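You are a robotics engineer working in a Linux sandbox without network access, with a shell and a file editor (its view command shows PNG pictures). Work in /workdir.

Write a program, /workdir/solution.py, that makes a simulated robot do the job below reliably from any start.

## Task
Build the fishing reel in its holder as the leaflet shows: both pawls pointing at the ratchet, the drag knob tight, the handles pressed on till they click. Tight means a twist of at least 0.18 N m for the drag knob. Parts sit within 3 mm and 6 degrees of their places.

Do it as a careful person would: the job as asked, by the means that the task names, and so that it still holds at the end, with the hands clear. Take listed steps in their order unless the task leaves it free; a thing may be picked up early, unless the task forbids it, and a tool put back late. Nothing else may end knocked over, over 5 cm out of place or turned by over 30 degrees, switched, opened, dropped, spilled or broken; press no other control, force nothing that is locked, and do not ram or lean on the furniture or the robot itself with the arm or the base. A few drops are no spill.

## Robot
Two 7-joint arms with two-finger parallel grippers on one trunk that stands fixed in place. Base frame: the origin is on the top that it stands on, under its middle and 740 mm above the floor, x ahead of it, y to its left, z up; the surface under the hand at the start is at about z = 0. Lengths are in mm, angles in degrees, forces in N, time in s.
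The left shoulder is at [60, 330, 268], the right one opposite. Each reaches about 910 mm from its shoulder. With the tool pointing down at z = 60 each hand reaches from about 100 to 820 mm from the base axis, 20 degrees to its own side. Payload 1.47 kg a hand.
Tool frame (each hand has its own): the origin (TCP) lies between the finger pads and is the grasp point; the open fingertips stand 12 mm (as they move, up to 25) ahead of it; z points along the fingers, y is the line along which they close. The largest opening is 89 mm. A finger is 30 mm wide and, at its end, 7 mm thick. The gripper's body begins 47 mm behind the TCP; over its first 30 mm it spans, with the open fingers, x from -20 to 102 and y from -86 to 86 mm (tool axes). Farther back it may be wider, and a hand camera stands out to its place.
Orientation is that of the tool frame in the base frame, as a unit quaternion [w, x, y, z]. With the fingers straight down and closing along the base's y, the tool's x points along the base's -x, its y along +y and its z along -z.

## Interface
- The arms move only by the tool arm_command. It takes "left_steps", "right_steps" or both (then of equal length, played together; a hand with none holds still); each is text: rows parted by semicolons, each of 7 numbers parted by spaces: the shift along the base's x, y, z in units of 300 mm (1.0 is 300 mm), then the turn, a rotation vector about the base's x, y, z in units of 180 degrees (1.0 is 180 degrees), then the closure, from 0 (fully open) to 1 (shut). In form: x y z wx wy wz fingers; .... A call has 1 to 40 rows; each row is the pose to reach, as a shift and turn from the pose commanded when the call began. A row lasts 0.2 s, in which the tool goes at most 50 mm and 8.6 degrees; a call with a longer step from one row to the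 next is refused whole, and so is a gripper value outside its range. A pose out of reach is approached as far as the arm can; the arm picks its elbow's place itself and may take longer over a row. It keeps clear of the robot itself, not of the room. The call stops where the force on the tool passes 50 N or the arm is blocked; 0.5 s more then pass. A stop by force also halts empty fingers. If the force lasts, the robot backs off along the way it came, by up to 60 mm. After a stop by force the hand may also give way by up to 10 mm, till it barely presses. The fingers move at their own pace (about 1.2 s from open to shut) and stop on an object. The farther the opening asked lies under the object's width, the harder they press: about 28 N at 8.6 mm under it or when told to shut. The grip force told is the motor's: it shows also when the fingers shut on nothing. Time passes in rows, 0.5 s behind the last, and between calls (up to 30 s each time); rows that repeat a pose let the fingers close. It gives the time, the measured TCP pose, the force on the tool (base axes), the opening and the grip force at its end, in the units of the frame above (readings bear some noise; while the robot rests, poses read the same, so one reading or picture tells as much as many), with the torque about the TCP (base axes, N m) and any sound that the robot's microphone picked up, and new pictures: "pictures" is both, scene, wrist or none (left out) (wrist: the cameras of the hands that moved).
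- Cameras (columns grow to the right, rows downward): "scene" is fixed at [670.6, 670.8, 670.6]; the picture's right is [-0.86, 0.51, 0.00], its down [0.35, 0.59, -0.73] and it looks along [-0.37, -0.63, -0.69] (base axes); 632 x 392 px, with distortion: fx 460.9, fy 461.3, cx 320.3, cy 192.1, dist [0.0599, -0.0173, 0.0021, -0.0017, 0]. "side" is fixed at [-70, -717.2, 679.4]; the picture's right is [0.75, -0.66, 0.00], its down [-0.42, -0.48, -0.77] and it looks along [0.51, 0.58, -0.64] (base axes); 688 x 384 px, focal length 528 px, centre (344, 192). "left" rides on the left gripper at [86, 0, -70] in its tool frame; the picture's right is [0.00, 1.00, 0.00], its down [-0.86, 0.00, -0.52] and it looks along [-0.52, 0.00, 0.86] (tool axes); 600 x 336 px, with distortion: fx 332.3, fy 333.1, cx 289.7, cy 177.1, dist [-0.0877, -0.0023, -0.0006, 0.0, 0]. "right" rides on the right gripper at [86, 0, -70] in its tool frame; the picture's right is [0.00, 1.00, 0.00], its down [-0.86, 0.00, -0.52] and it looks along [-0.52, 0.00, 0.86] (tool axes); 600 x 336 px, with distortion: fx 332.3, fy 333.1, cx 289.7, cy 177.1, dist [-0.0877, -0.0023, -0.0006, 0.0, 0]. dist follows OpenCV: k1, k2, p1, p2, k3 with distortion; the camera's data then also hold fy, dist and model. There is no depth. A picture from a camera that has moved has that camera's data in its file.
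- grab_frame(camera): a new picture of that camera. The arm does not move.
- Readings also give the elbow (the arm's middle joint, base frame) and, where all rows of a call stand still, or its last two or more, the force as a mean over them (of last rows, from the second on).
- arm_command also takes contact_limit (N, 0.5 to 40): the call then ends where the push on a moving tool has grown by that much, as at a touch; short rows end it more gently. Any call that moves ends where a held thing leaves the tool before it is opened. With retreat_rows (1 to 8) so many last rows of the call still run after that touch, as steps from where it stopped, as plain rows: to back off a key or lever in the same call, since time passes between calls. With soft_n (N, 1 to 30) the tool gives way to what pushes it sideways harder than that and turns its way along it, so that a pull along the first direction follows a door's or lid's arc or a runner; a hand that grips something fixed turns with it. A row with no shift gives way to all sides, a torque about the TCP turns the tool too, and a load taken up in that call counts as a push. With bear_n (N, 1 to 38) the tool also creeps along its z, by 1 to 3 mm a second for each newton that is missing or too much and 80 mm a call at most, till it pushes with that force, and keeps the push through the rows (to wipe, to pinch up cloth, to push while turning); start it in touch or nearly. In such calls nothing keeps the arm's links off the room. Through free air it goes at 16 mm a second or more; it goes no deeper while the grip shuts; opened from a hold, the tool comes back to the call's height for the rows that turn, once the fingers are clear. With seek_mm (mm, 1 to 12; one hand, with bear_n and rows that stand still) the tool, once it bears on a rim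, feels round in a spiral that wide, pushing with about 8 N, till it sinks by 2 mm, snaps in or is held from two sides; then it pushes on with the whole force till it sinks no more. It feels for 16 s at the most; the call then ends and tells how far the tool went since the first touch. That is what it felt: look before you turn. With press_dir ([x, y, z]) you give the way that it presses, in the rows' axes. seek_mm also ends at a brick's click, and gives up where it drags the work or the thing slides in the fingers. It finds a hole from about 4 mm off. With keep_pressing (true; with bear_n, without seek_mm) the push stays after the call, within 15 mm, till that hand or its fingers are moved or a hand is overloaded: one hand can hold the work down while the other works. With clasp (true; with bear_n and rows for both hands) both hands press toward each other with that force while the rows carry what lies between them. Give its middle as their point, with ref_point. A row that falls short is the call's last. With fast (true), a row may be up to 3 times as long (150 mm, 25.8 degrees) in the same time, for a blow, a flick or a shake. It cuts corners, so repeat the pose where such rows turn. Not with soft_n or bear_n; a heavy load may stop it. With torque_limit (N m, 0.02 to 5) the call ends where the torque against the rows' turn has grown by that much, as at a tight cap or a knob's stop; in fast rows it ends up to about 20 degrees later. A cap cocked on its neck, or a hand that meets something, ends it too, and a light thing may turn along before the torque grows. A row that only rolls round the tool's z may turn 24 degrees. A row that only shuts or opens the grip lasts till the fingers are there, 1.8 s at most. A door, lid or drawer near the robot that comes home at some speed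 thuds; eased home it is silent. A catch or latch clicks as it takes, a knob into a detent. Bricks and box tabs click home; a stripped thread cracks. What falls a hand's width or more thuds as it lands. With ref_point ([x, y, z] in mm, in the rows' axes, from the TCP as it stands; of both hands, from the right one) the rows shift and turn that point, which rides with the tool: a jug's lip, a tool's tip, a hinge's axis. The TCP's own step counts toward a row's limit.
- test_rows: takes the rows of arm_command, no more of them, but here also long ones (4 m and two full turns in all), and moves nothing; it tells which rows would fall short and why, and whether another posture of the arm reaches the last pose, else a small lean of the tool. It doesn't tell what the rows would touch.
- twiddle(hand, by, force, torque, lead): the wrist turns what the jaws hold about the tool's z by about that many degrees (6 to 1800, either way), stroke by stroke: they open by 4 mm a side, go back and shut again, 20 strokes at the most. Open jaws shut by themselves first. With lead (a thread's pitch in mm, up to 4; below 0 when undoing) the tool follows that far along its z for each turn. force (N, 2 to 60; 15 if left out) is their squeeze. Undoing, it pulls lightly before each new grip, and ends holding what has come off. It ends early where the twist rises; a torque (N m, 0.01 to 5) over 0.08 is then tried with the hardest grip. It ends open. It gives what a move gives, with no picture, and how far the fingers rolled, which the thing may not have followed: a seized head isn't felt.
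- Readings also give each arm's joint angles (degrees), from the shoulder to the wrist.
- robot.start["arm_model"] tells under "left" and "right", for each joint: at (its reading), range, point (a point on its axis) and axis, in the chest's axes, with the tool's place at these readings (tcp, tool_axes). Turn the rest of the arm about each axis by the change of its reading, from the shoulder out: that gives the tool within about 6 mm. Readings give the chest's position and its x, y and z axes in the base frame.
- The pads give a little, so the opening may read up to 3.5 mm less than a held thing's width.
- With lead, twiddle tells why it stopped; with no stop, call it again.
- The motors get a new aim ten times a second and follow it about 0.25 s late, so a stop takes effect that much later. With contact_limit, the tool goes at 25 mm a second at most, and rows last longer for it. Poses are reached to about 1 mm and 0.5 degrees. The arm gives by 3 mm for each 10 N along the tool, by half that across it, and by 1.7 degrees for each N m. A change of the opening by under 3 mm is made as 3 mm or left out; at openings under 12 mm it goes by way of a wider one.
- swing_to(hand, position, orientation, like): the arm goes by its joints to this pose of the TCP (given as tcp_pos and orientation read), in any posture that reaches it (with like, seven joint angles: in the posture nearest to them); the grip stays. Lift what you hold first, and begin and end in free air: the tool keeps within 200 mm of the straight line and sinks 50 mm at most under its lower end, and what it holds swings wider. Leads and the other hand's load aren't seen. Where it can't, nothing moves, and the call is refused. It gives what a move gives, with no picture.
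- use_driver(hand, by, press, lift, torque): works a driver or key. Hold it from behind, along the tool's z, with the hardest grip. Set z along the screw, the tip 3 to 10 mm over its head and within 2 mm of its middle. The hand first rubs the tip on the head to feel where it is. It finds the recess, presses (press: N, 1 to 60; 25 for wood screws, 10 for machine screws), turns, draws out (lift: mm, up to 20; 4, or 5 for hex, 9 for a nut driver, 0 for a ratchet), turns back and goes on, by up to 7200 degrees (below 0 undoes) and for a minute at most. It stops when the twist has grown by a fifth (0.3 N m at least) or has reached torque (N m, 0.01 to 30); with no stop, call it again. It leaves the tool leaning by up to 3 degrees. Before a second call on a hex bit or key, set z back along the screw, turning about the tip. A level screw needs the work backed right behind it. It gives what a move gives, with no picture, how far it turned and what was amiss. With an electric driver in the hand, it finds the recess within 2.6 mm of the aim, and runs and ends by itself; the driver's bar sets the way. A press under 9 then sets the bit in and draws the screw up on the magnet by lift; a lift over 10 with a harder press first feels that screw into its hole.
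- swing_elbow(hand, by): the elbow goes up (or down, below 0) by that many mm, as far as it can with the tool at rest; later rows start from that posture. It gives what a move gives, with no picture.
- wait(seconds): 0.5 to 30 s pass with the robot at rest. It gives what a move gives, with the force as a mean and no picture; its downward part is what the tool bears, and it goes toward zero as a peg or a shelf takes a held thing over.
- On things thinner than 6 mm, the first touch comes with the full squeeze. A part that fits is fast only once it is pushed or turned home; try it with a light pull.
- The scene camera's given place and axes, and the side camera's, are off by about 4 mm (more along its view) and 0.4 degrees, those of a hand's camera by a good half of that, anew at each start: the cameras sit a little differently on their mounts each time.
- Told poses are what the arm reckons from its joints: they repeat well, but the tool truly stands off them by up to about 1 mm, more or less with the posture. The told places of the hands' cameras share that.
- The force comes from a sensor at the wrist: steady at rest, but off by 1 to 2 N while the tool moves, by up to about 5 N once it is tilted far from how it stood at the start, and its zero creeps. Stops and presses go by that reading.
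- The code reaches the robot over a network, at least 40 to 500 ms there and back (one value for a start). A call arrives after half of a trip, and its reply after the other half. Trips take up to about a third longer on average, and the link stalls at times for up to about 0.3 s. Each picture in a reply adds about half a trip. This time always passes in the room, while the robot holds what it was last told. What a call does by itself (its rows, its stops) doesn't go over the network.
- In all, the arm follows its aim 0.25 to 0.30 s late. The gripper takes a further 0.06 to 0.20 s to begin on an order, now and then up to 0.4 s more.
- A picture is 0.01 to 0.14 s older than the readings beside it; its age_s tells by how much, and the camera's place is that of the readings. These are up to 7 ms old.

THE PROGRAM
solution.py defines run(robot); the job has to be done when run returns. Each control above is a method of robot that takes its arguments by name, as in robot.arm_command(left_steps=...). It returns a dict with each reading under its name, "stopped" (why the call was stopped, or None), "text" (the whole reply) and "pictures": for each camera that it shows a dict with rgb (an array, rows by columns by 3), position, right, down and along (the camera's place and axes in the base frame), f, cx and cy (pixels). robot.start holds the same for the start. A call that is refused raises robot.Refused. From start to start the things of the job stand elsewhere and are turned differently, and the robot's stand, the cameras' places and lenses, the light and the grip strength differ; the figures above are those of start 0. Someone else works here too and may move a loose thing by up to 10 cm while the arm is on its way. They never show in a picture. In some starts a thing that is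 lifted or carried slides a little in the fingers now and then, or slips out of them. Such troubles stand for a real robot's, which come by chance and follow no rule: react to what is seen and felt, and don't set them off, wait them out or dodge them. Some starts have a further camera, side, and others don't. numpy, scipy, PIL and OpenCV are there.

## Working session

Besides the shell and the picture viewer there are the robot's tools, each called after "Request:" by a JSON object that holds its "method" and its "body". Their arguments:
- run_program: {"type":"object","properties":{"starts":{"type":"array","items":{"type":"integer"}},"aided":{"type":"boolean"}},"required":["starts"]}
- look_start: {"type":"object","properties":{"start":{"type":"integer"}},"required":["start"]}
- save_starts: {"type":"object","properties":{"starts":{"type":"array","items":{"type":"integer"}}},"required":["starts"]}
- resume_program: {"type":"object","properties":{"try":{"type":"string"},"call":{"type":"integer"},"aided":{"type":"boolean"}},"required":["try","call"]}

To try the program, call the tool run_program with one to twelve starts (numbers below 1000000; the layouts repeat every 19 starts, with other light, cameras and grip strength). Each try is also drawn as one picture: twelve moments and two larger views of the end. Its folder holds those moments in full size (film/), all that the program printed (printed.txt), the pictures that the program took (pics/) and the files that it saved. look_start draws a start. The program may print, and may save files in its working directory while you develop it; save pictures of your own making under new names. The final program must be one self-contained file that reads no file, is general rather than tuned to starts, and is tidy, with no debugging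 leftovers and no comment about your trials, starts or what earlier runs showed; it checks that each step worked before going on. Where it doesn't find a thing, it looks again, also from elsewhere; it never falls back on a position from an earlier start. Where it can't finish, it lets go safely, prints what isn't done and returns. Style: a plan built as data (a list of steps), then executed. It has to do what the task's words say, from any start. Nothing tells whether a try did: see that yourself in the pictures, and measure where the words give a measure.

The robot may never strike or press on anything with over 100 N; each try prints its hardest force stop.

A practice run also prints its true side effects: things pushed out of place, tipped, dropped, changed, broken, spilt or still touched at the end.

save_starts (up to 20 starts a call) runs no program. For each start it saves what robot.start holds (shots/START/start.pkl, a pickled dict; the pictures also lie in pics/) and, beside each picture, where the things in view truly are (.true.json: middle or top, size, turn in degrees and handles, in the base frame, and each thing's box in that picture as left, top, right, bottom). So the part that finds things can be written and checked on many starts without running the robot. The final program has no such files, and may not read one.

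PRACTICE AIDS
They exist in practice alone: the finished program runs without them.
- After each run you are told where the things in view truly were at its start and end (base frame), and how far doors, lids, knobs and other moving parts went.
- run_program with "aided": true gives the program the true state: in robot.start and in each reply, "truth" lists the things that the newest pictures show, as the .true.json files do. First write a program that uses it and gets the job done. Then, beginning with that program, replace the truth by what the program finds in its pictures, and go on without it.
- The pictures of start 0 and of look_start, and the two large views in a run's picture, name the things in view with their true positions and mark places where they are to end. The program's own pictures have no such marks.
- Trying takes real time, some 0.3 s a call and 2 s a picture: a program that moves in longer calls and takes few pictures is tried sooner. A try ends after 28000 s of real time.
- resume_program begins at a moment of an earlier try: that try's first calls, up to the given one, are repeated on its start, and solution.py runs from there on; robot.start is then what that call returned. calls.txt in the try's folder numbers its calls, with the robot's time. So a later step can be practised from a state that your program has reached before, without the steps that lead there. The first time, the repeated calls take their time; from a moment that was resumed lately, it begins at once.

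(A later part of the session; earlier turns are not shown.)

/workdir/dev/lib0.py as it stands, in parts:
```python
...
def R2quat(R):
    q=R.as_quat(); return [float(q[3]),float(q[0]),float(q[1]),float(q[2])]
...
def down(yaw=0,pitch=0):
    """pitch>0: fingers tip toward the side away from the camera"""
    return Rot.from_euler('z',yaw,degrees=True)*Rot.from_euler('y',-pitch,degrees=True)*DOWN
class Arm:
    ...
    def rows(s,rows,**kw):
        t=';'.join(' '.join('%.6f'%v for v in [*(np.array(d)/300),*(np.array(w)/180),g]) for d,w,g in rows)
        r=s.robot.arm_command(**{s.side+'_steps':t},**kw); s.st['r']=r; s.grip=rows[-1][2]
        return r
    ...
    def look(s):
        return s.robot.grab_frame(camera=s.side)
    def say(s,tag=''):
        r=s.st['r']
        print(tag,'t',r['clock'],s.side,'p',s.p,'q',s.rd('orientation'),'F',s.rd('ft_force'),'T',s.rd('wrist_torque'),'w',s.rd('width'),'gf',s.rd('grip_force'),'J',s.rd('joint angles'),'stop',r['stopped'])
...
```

View /workdir/dev/a.png

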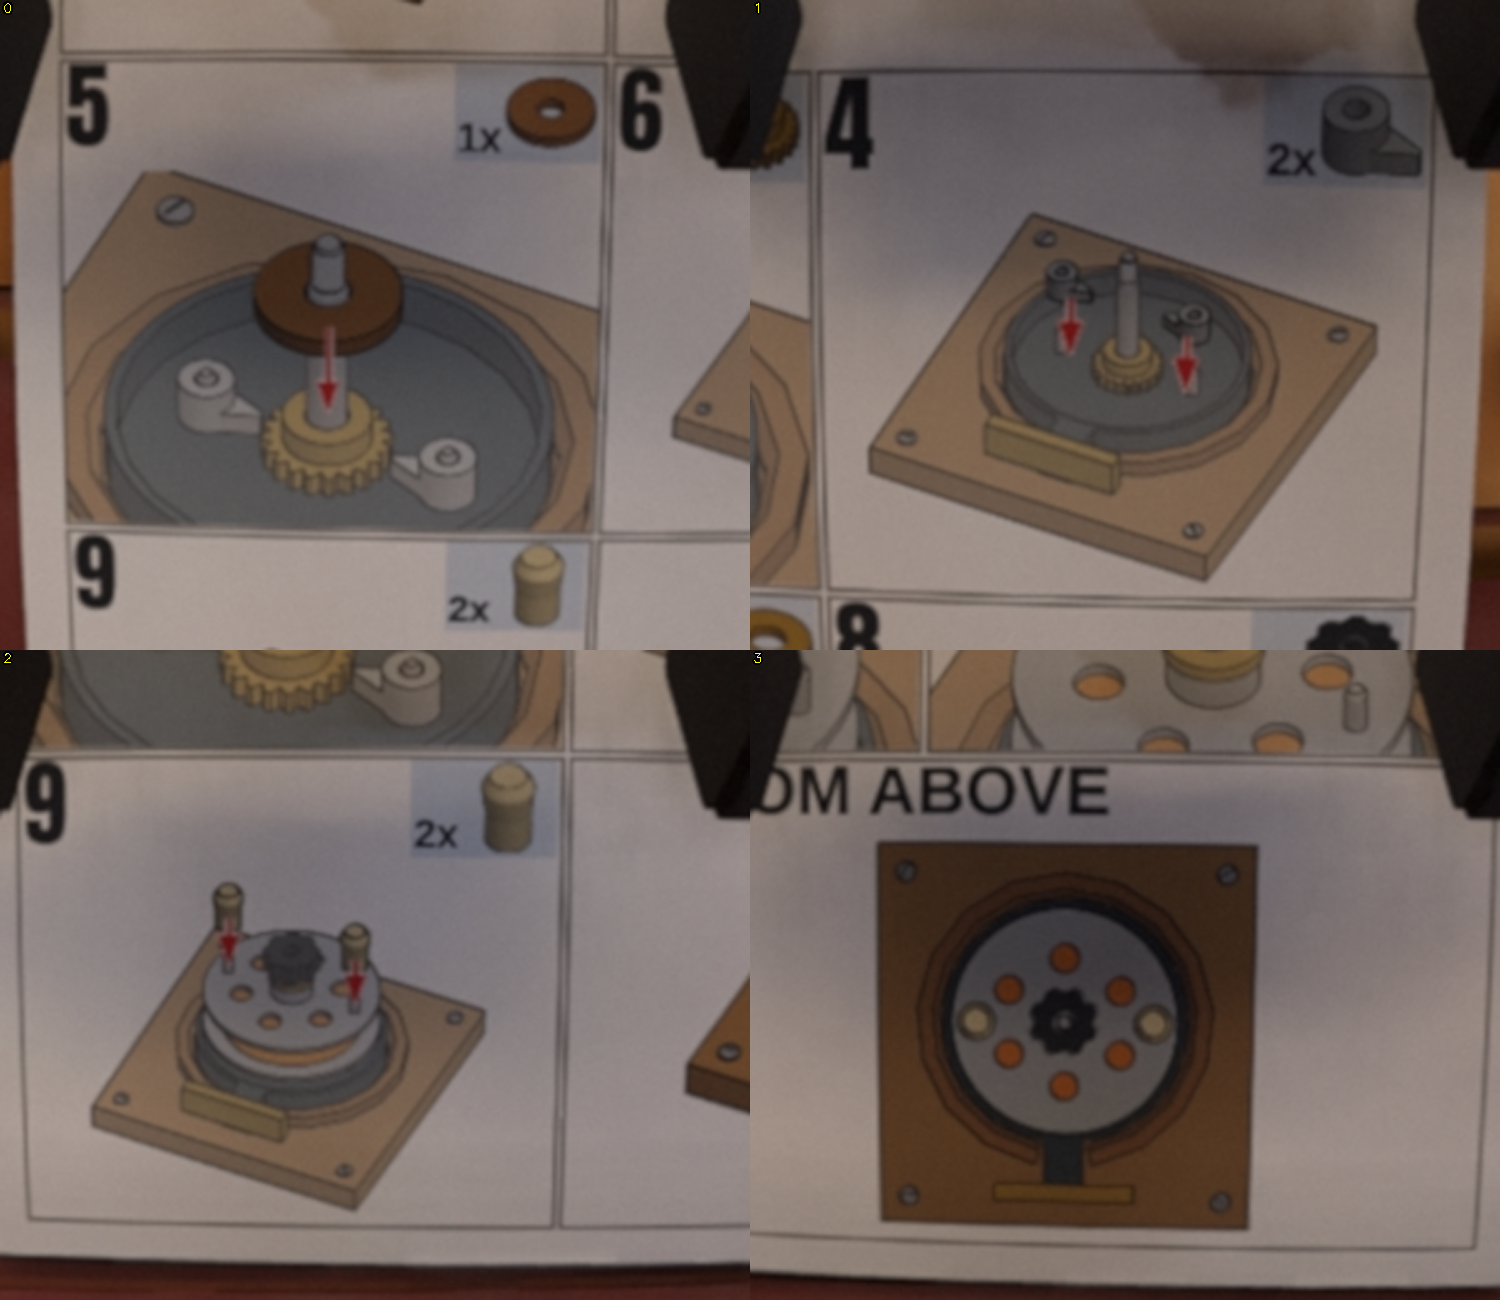

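View /workdir/dev/b.png

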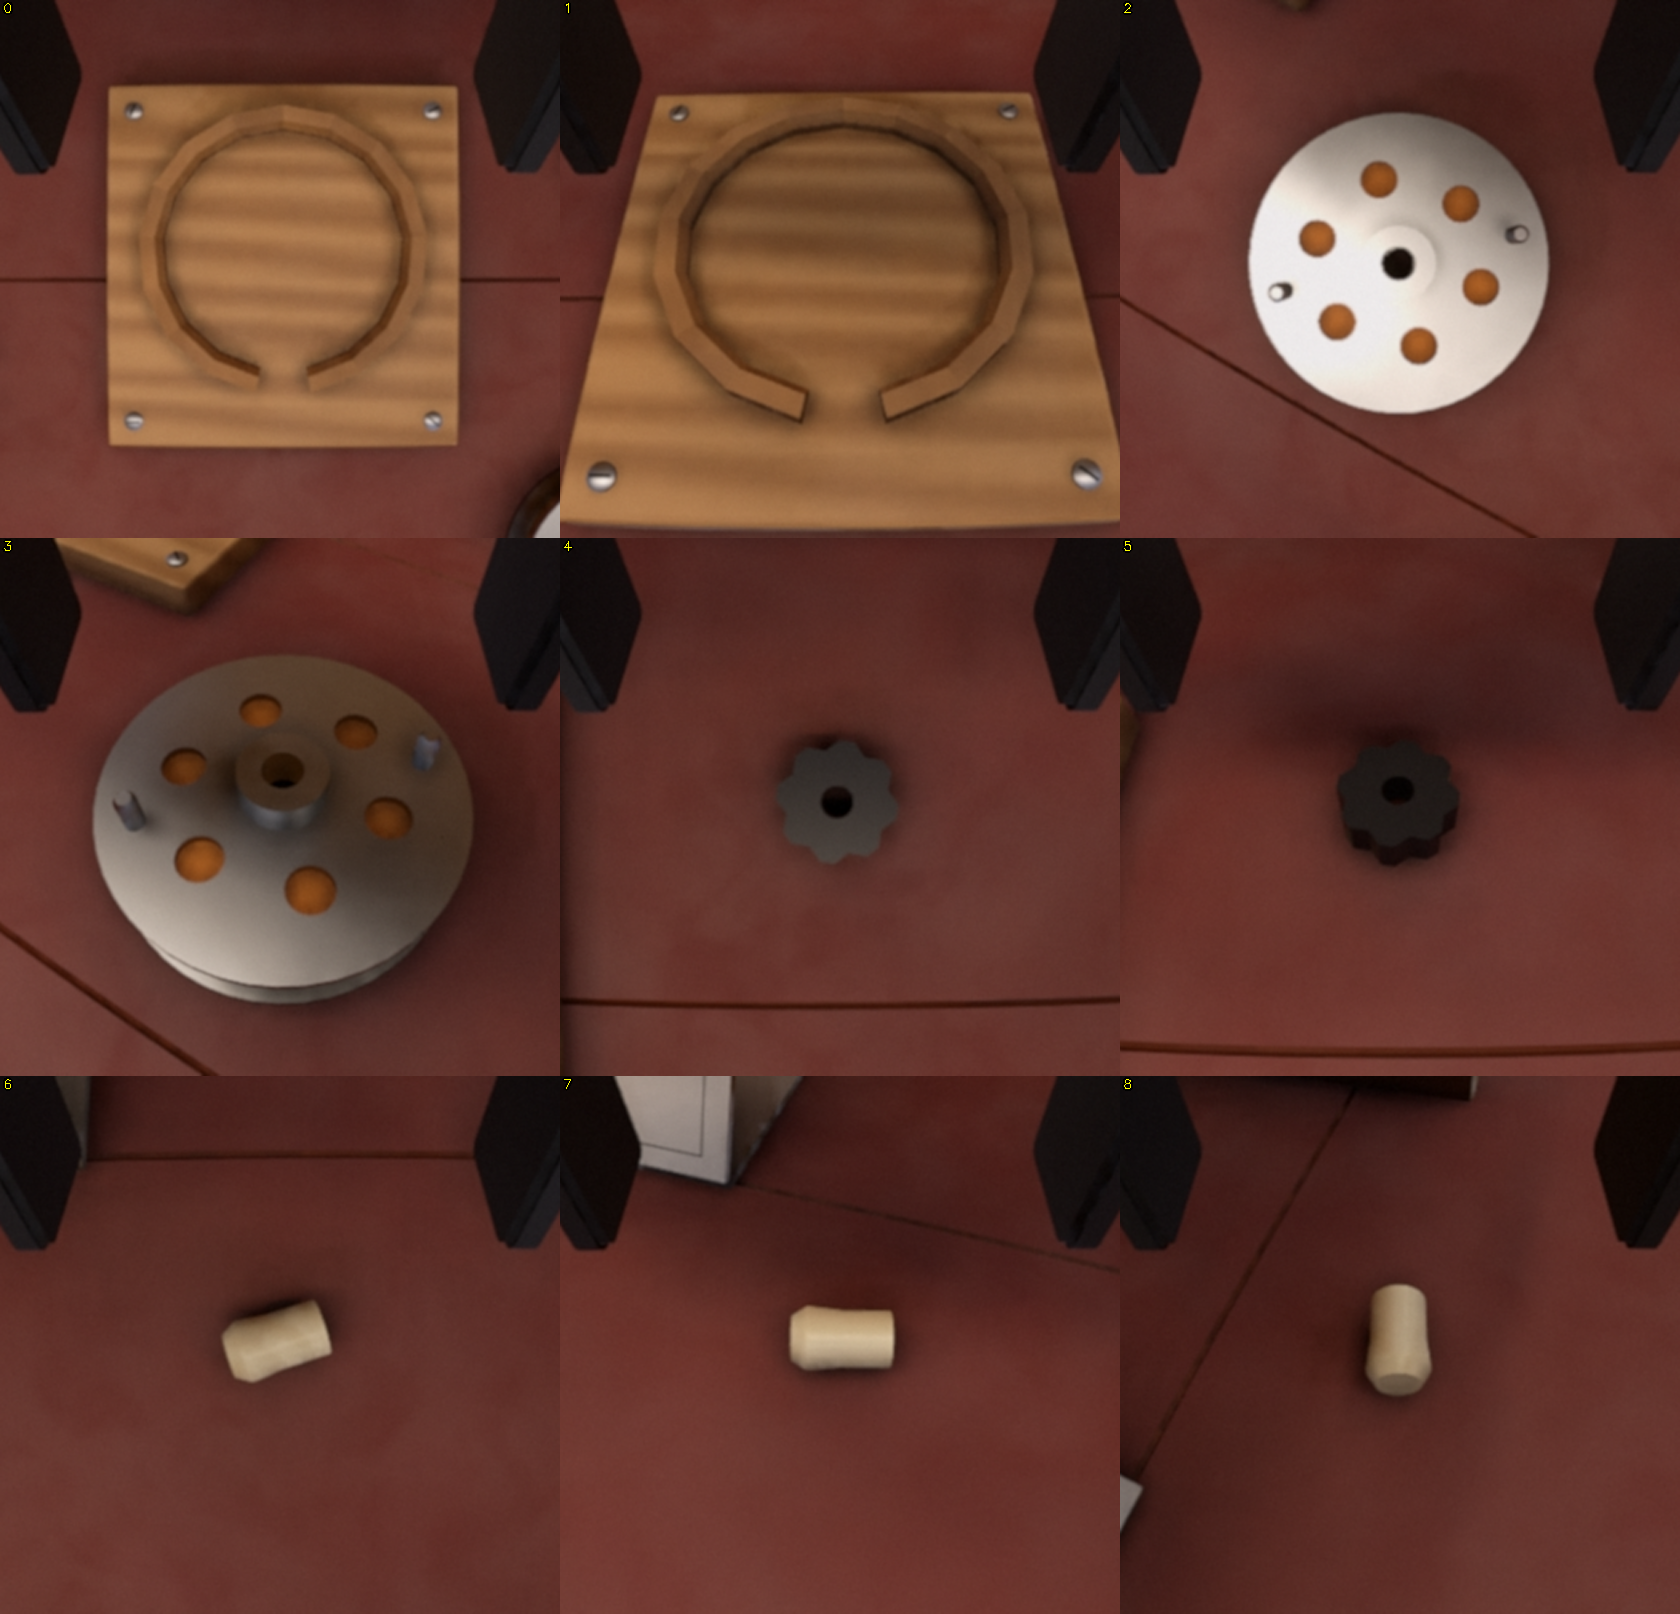

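View /workdir/dev/c.png

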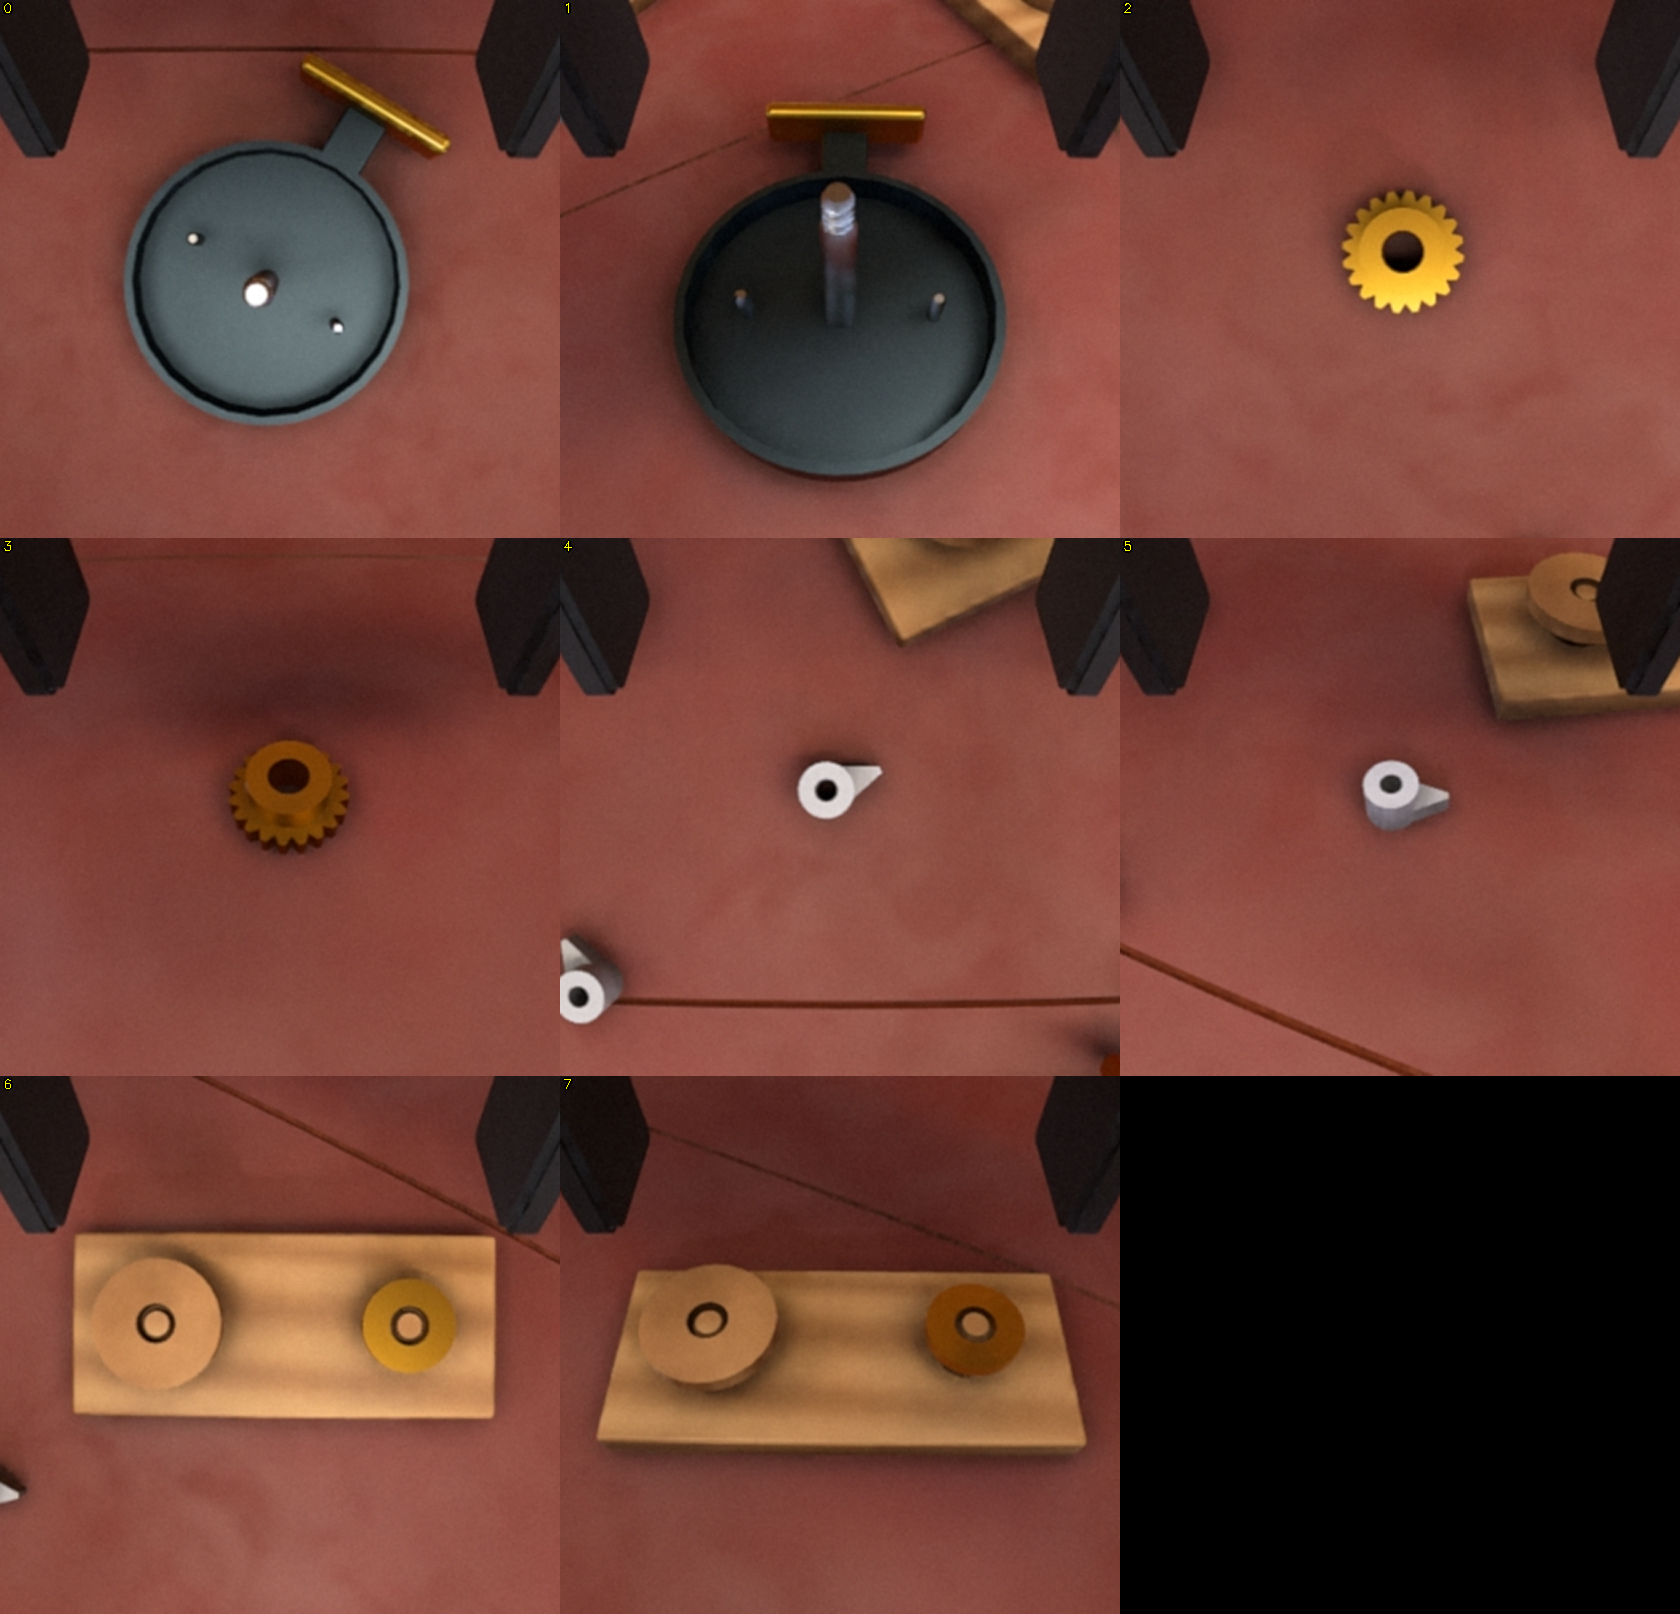

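```bash
cd /workdir; cat > dev/e1.py <<'E'
import time
def run(robot):
    st={'r':robot.start}
    L=Arm(robot,'left',st);A=Arm(robot,'right',st)
    r=robot.test_rows(right_steps='0 0 -0.5 0 0 0 0; -1 -0.8 -0.9 0 0 0 0; -1.1 -0.55 -0.9 0 0 0 0; 2 0 0 0 0 0 0')
    print({k:v for k,v in r.items() if k not in('truth',)})
    r=robot.test_rows(right_steps='0 0 -0.5 0 0 0 0; 0 0 -0.5 0 0 0.5 0')
    print({k:v for k,v in r.items() if k not in('truth',)})
    r=robot.test_rows(right_steps='0 0 -0.5 0 0 0 0; 0 0 -0.5 0 0 -0.5 0')
    print({k:v for k,v in r.items() if k not in('truth',)})
    r=robot.swing_to(hand='right',position=[360,-290,100],orientation=R2quat(down(90)),like=[5,0,0,140,0,40,-80]); st['r']=r; print(r['text']); print(r.keys())
    A.say('swing')
    for i in range(3):
        st['r']=robot.wait(seconds=0.5);A.say('wait')
    for d in ([0,0,0],[0.2,0,0],[0.2,0,0],[0.2,0,0],[0.2,0,0],[-0.2,0,0],[-0.2,0,0],[-0.2,0,0],[-0.2,0,0],[0,0.5,0],[0,0.5,0],[0,-0.5,0],[0,-0.5,0],[0,0,-2],[0,0,2],[10,0,0],[-10,0,0],[0,0,-40]):
        A.rows([(d,[0,0,0],0)]);A.say(str(d))
    for g in (0,0.25,0.5,0.65,0.8,0.9,1.0):
        A.rows([([0,0,0],[0,0,0],g)]);A.say('grip %s'%g)
        A.look()
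        r=A.rows([([0,0,-k*5],[0,0,0],g) for k in range(1,12)],contact_limit=3);A.say('touch')
        if g==0: print(r['text'])
        st['r']=robot.wait(seconds=0.5);A.say('wait')
        A.rows([([0,0,20],[0,0,0],g)]);A.say('up20')
    A.rows([([0,0,-15],[0,0,0],1)]);A.say('')
    r=A.rows([([0,0,0],[0,0,0],1)]*10,bear_n=5);A.say('bear5');print(r['text'])
    r=A.rows([([0,0,0],[0,0,0],1)]*10,bear_n=15);A.say('bear15')
    r=A.rows([([0,0,0],[0,0,0],1)]*10,bear_n=30);A.say('bear30')
    A.rows([([0,0,20],[0,0,0],g)]);A.say('up20')
    A.rows([([0,0,-15],[0,0,0],1)]);A.say('')
    r=A.rows([([0,0,0],[0,0,0],1)]*3,bear_n=5,seek_mm=3);A.say('seek');print(r['text'])
    A.rows([([0,0,40],[0,0,0],0)]);A.say('up')
E
cat dev/lib0.py dev/e1.py > solution.py
```

```text
(no output)
```

Request:
{"method": "run_program", "body": {"starts": [0]}}

```text
start 0: the program ran to its end; ended at 87 s after 68 calls; force stops 0; side effects: none; picture: runs/005_start0/film.png
truly, at the start (base frame, mm): reel frame middle [275.0, 171.0, 37.0], turned 59.0 degrees; brass ratchet middle [462.0, 346.0, 7.0], turned -123.0 degrees; steel pawl middle [369.0, 306.0, 6.0], turned 28.0 degrees; steel pawl middle [421.0, 236.0, 6.0], turned -69.0 degrees; cork washer middle [497.0, 206.0, 23.0], turned -63.0 degrees; reel spool middle [215.0, -217.0, 19.0], turned -46.0 degrees; brass washer middle [528.0, 143.0, 22.0], turned -63.0 degrees; drag knob middle [420.0, -219.0, 8.0], turned -32.0 degrees; reel handle middle [271.0, -356.0, 8.0], turned -37.0 degrees; reel handle middle [519.0, -404.0, 8.0], turned -73.0 degrees; fishing reel leaflet middle [667.0, -141.0, 133.0], turned -91.0 degrees; peg board middle [512.0, 174.0, 12.0], turned -63.0 degrees
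truly, at the end (base frame, mm): reel frame middle [275.0, 171.0, 37.0], turned 59.0 degrees; brass ratchet middle [462.0, 346.0, 7.0], turned -123.0 degrees; steel pawl middle [369.0, 306.0, 6.0], turned 28.0 degrees; steel pawl middle [421.0, 236.0, 6.0], turned -69.0 degrees; cork washer middle [497.0, 206.0, 23.0], turned -63.0 degrees; reel spool middle [215.0, -217.0, 19.0], turned -46.0 degrees; brass washer middle [528.0, 143.0, 22.0], turned -63.0 degrees; drag knob middle [420.0, -219.0, 8.0], turned -32.0 degrees; reel handle middle [271.0, -356.0, 8.0], turned -37.0 degrees; reel handle middle [519.0, -404.0, 8.0], turned -73.0 degrees; fishing reel leaflet middle [667.0, -141.0, 133.0], turned -91.0 degrees; peg board middle [512.0, 174.0, 12.0], turned -63.0 degrees; book middle [646.0, -582.0, 17.0], turned 11.0 degrees
.001]
right_ft_force: [-0.5, -0.4, 6.4]
right_mean force: [-0.1, -0.28, 3.92]
right_wrist_torque: [-0.03, 0.1, -0.02]
right_width: 0.0
right_grip_force: 22.4
right_joint angles: [124.0, -60.7, -96.3, 142.2, 104.3, -63.6, -9.0]
right_elbow: [248.1, -514.9, 406.1]
right joints allow a turn about the tool's z of: [250.0, -170.0]
chest position: [-0.1, 0.0, 267.9]
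chest axes: [[1.0, 0.0, 0.0001], [0.0, 1.0, -0.0001], [-0.0001, 0.0001, 1.0]]
bear15 t 64.4 right p [ 359.5 -290.3   24.2] q [-0.001, 0.708, -0.706, 0.001] F [-2.0, -1.4, 14.3] T [0.03, 0.16, -0.03] w 0.0 gf 22.3 J [124.0, -60.7, -96.3, 142.2, 104.3, -63.5, -9.0] stop None
bear30 t 67.0 right p [ 359.5 -290.3   24.2] q [-0.001, 0.708, -0.706, 0.001] F [-4.8, -2.4, 27.4] T [0.04, 0.23, -0.06] w 0.0 gf 22.0 J [124.1, -60.6, -96.4, 142.2, 104.3, -63.5, -9.0] stop None
up20 t 67.9 right p [ 359.6 -290.    33.3] q [-0.002, 0.708, -0.706, 0.001] F [0.4, -0.2, 0.1] T [0.01, 0.06, -0.01] w 0.0 gf 22.5 J [123.1, -60.1, -94.7, 142.0, 105.9, -64.0, -10.0] stop None
 t 68.7 right p [ 359.7 -289.9   24.4] q [-0.001, 0.708, -0.706, 0.001] F [-2.8, -1.0, 15.2] T [-0.01, 0.16, -0.03] w 0.0 gf 22.8 J [124.1, -60.2, -96.5, 142.1, 104.6, -63.1, -9.2] stop None
seek t 85.5 right p [ 361.1 -290.7   24.4] q [-0.001, -0.704, 0.71, 0.001] F [1.3, 1.8, 3.6] T [-0.01, 0.0, 0.01] w 0.0 gf 22.7 J [124.4, -59.1, -97.1, 141.4, 105.7, -62.1, -9.6] stop None
clock: 85.5
left_tcp_pos: [340.4, 192.8, 342.9]
left_orientation: [0.0, 0.001, 1.0, 0.001]
left_ft_force: [-0.3, 0.0, -0.1]
left_mean force: [-0.24, 0.0, -0.18]
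left_wrist_torque: [-0.01, -0.04, 0.0]
left_width: 88.8
left_grip_force: 0.1
left_joint angles: [62.7, -37.0, -25.4, 126.9, -15.0, 87.4, -137.5]
left_elbow: [17.0, 463.0, 531.0]
right_tcp_pos: [361.1, -290.7, 24.4]
right_orientation: [-0.001, -0.704, 0.71, 0.001]
right_ft_force: [1.3, 1.8, 3.6]
right_mean force: [0.33, -0.03, 5.38]
right_wrist_torque: [-0.01, 0.0, 0.01]
right_width: 0.0
right_grip_force: 22.7
right_joint angles: [124.4, -59.1, -97.1, 141.4, 105.7, -62.1, -9.6]
right_elbow: [246.9, -511.0, 413.0]
right joints allow a turn about the tool's z of: [250.0, -170.0]
the right tool went since the first touch: [1.4, -0.5, 0.0]
chest position: [-0.1, 0.0, 267.9]
chest axes: [[1.0, 0.0, 0.0], [0.0, 1.0, 0.0], [0.0, 0.0, 1.0]]
up t 86.9 right p [ 360.4 -291.6   63.3] q [0.001, -0.707, 0.708, -0.001] F [0.2, 0.0, 0.3] T [-0.01, 0.02, -0.01] w 86.5 gf 0.1 J [120.8, -57.6, -90.0, 140.5, 111.8, -65.5, -13.4] stop None
```

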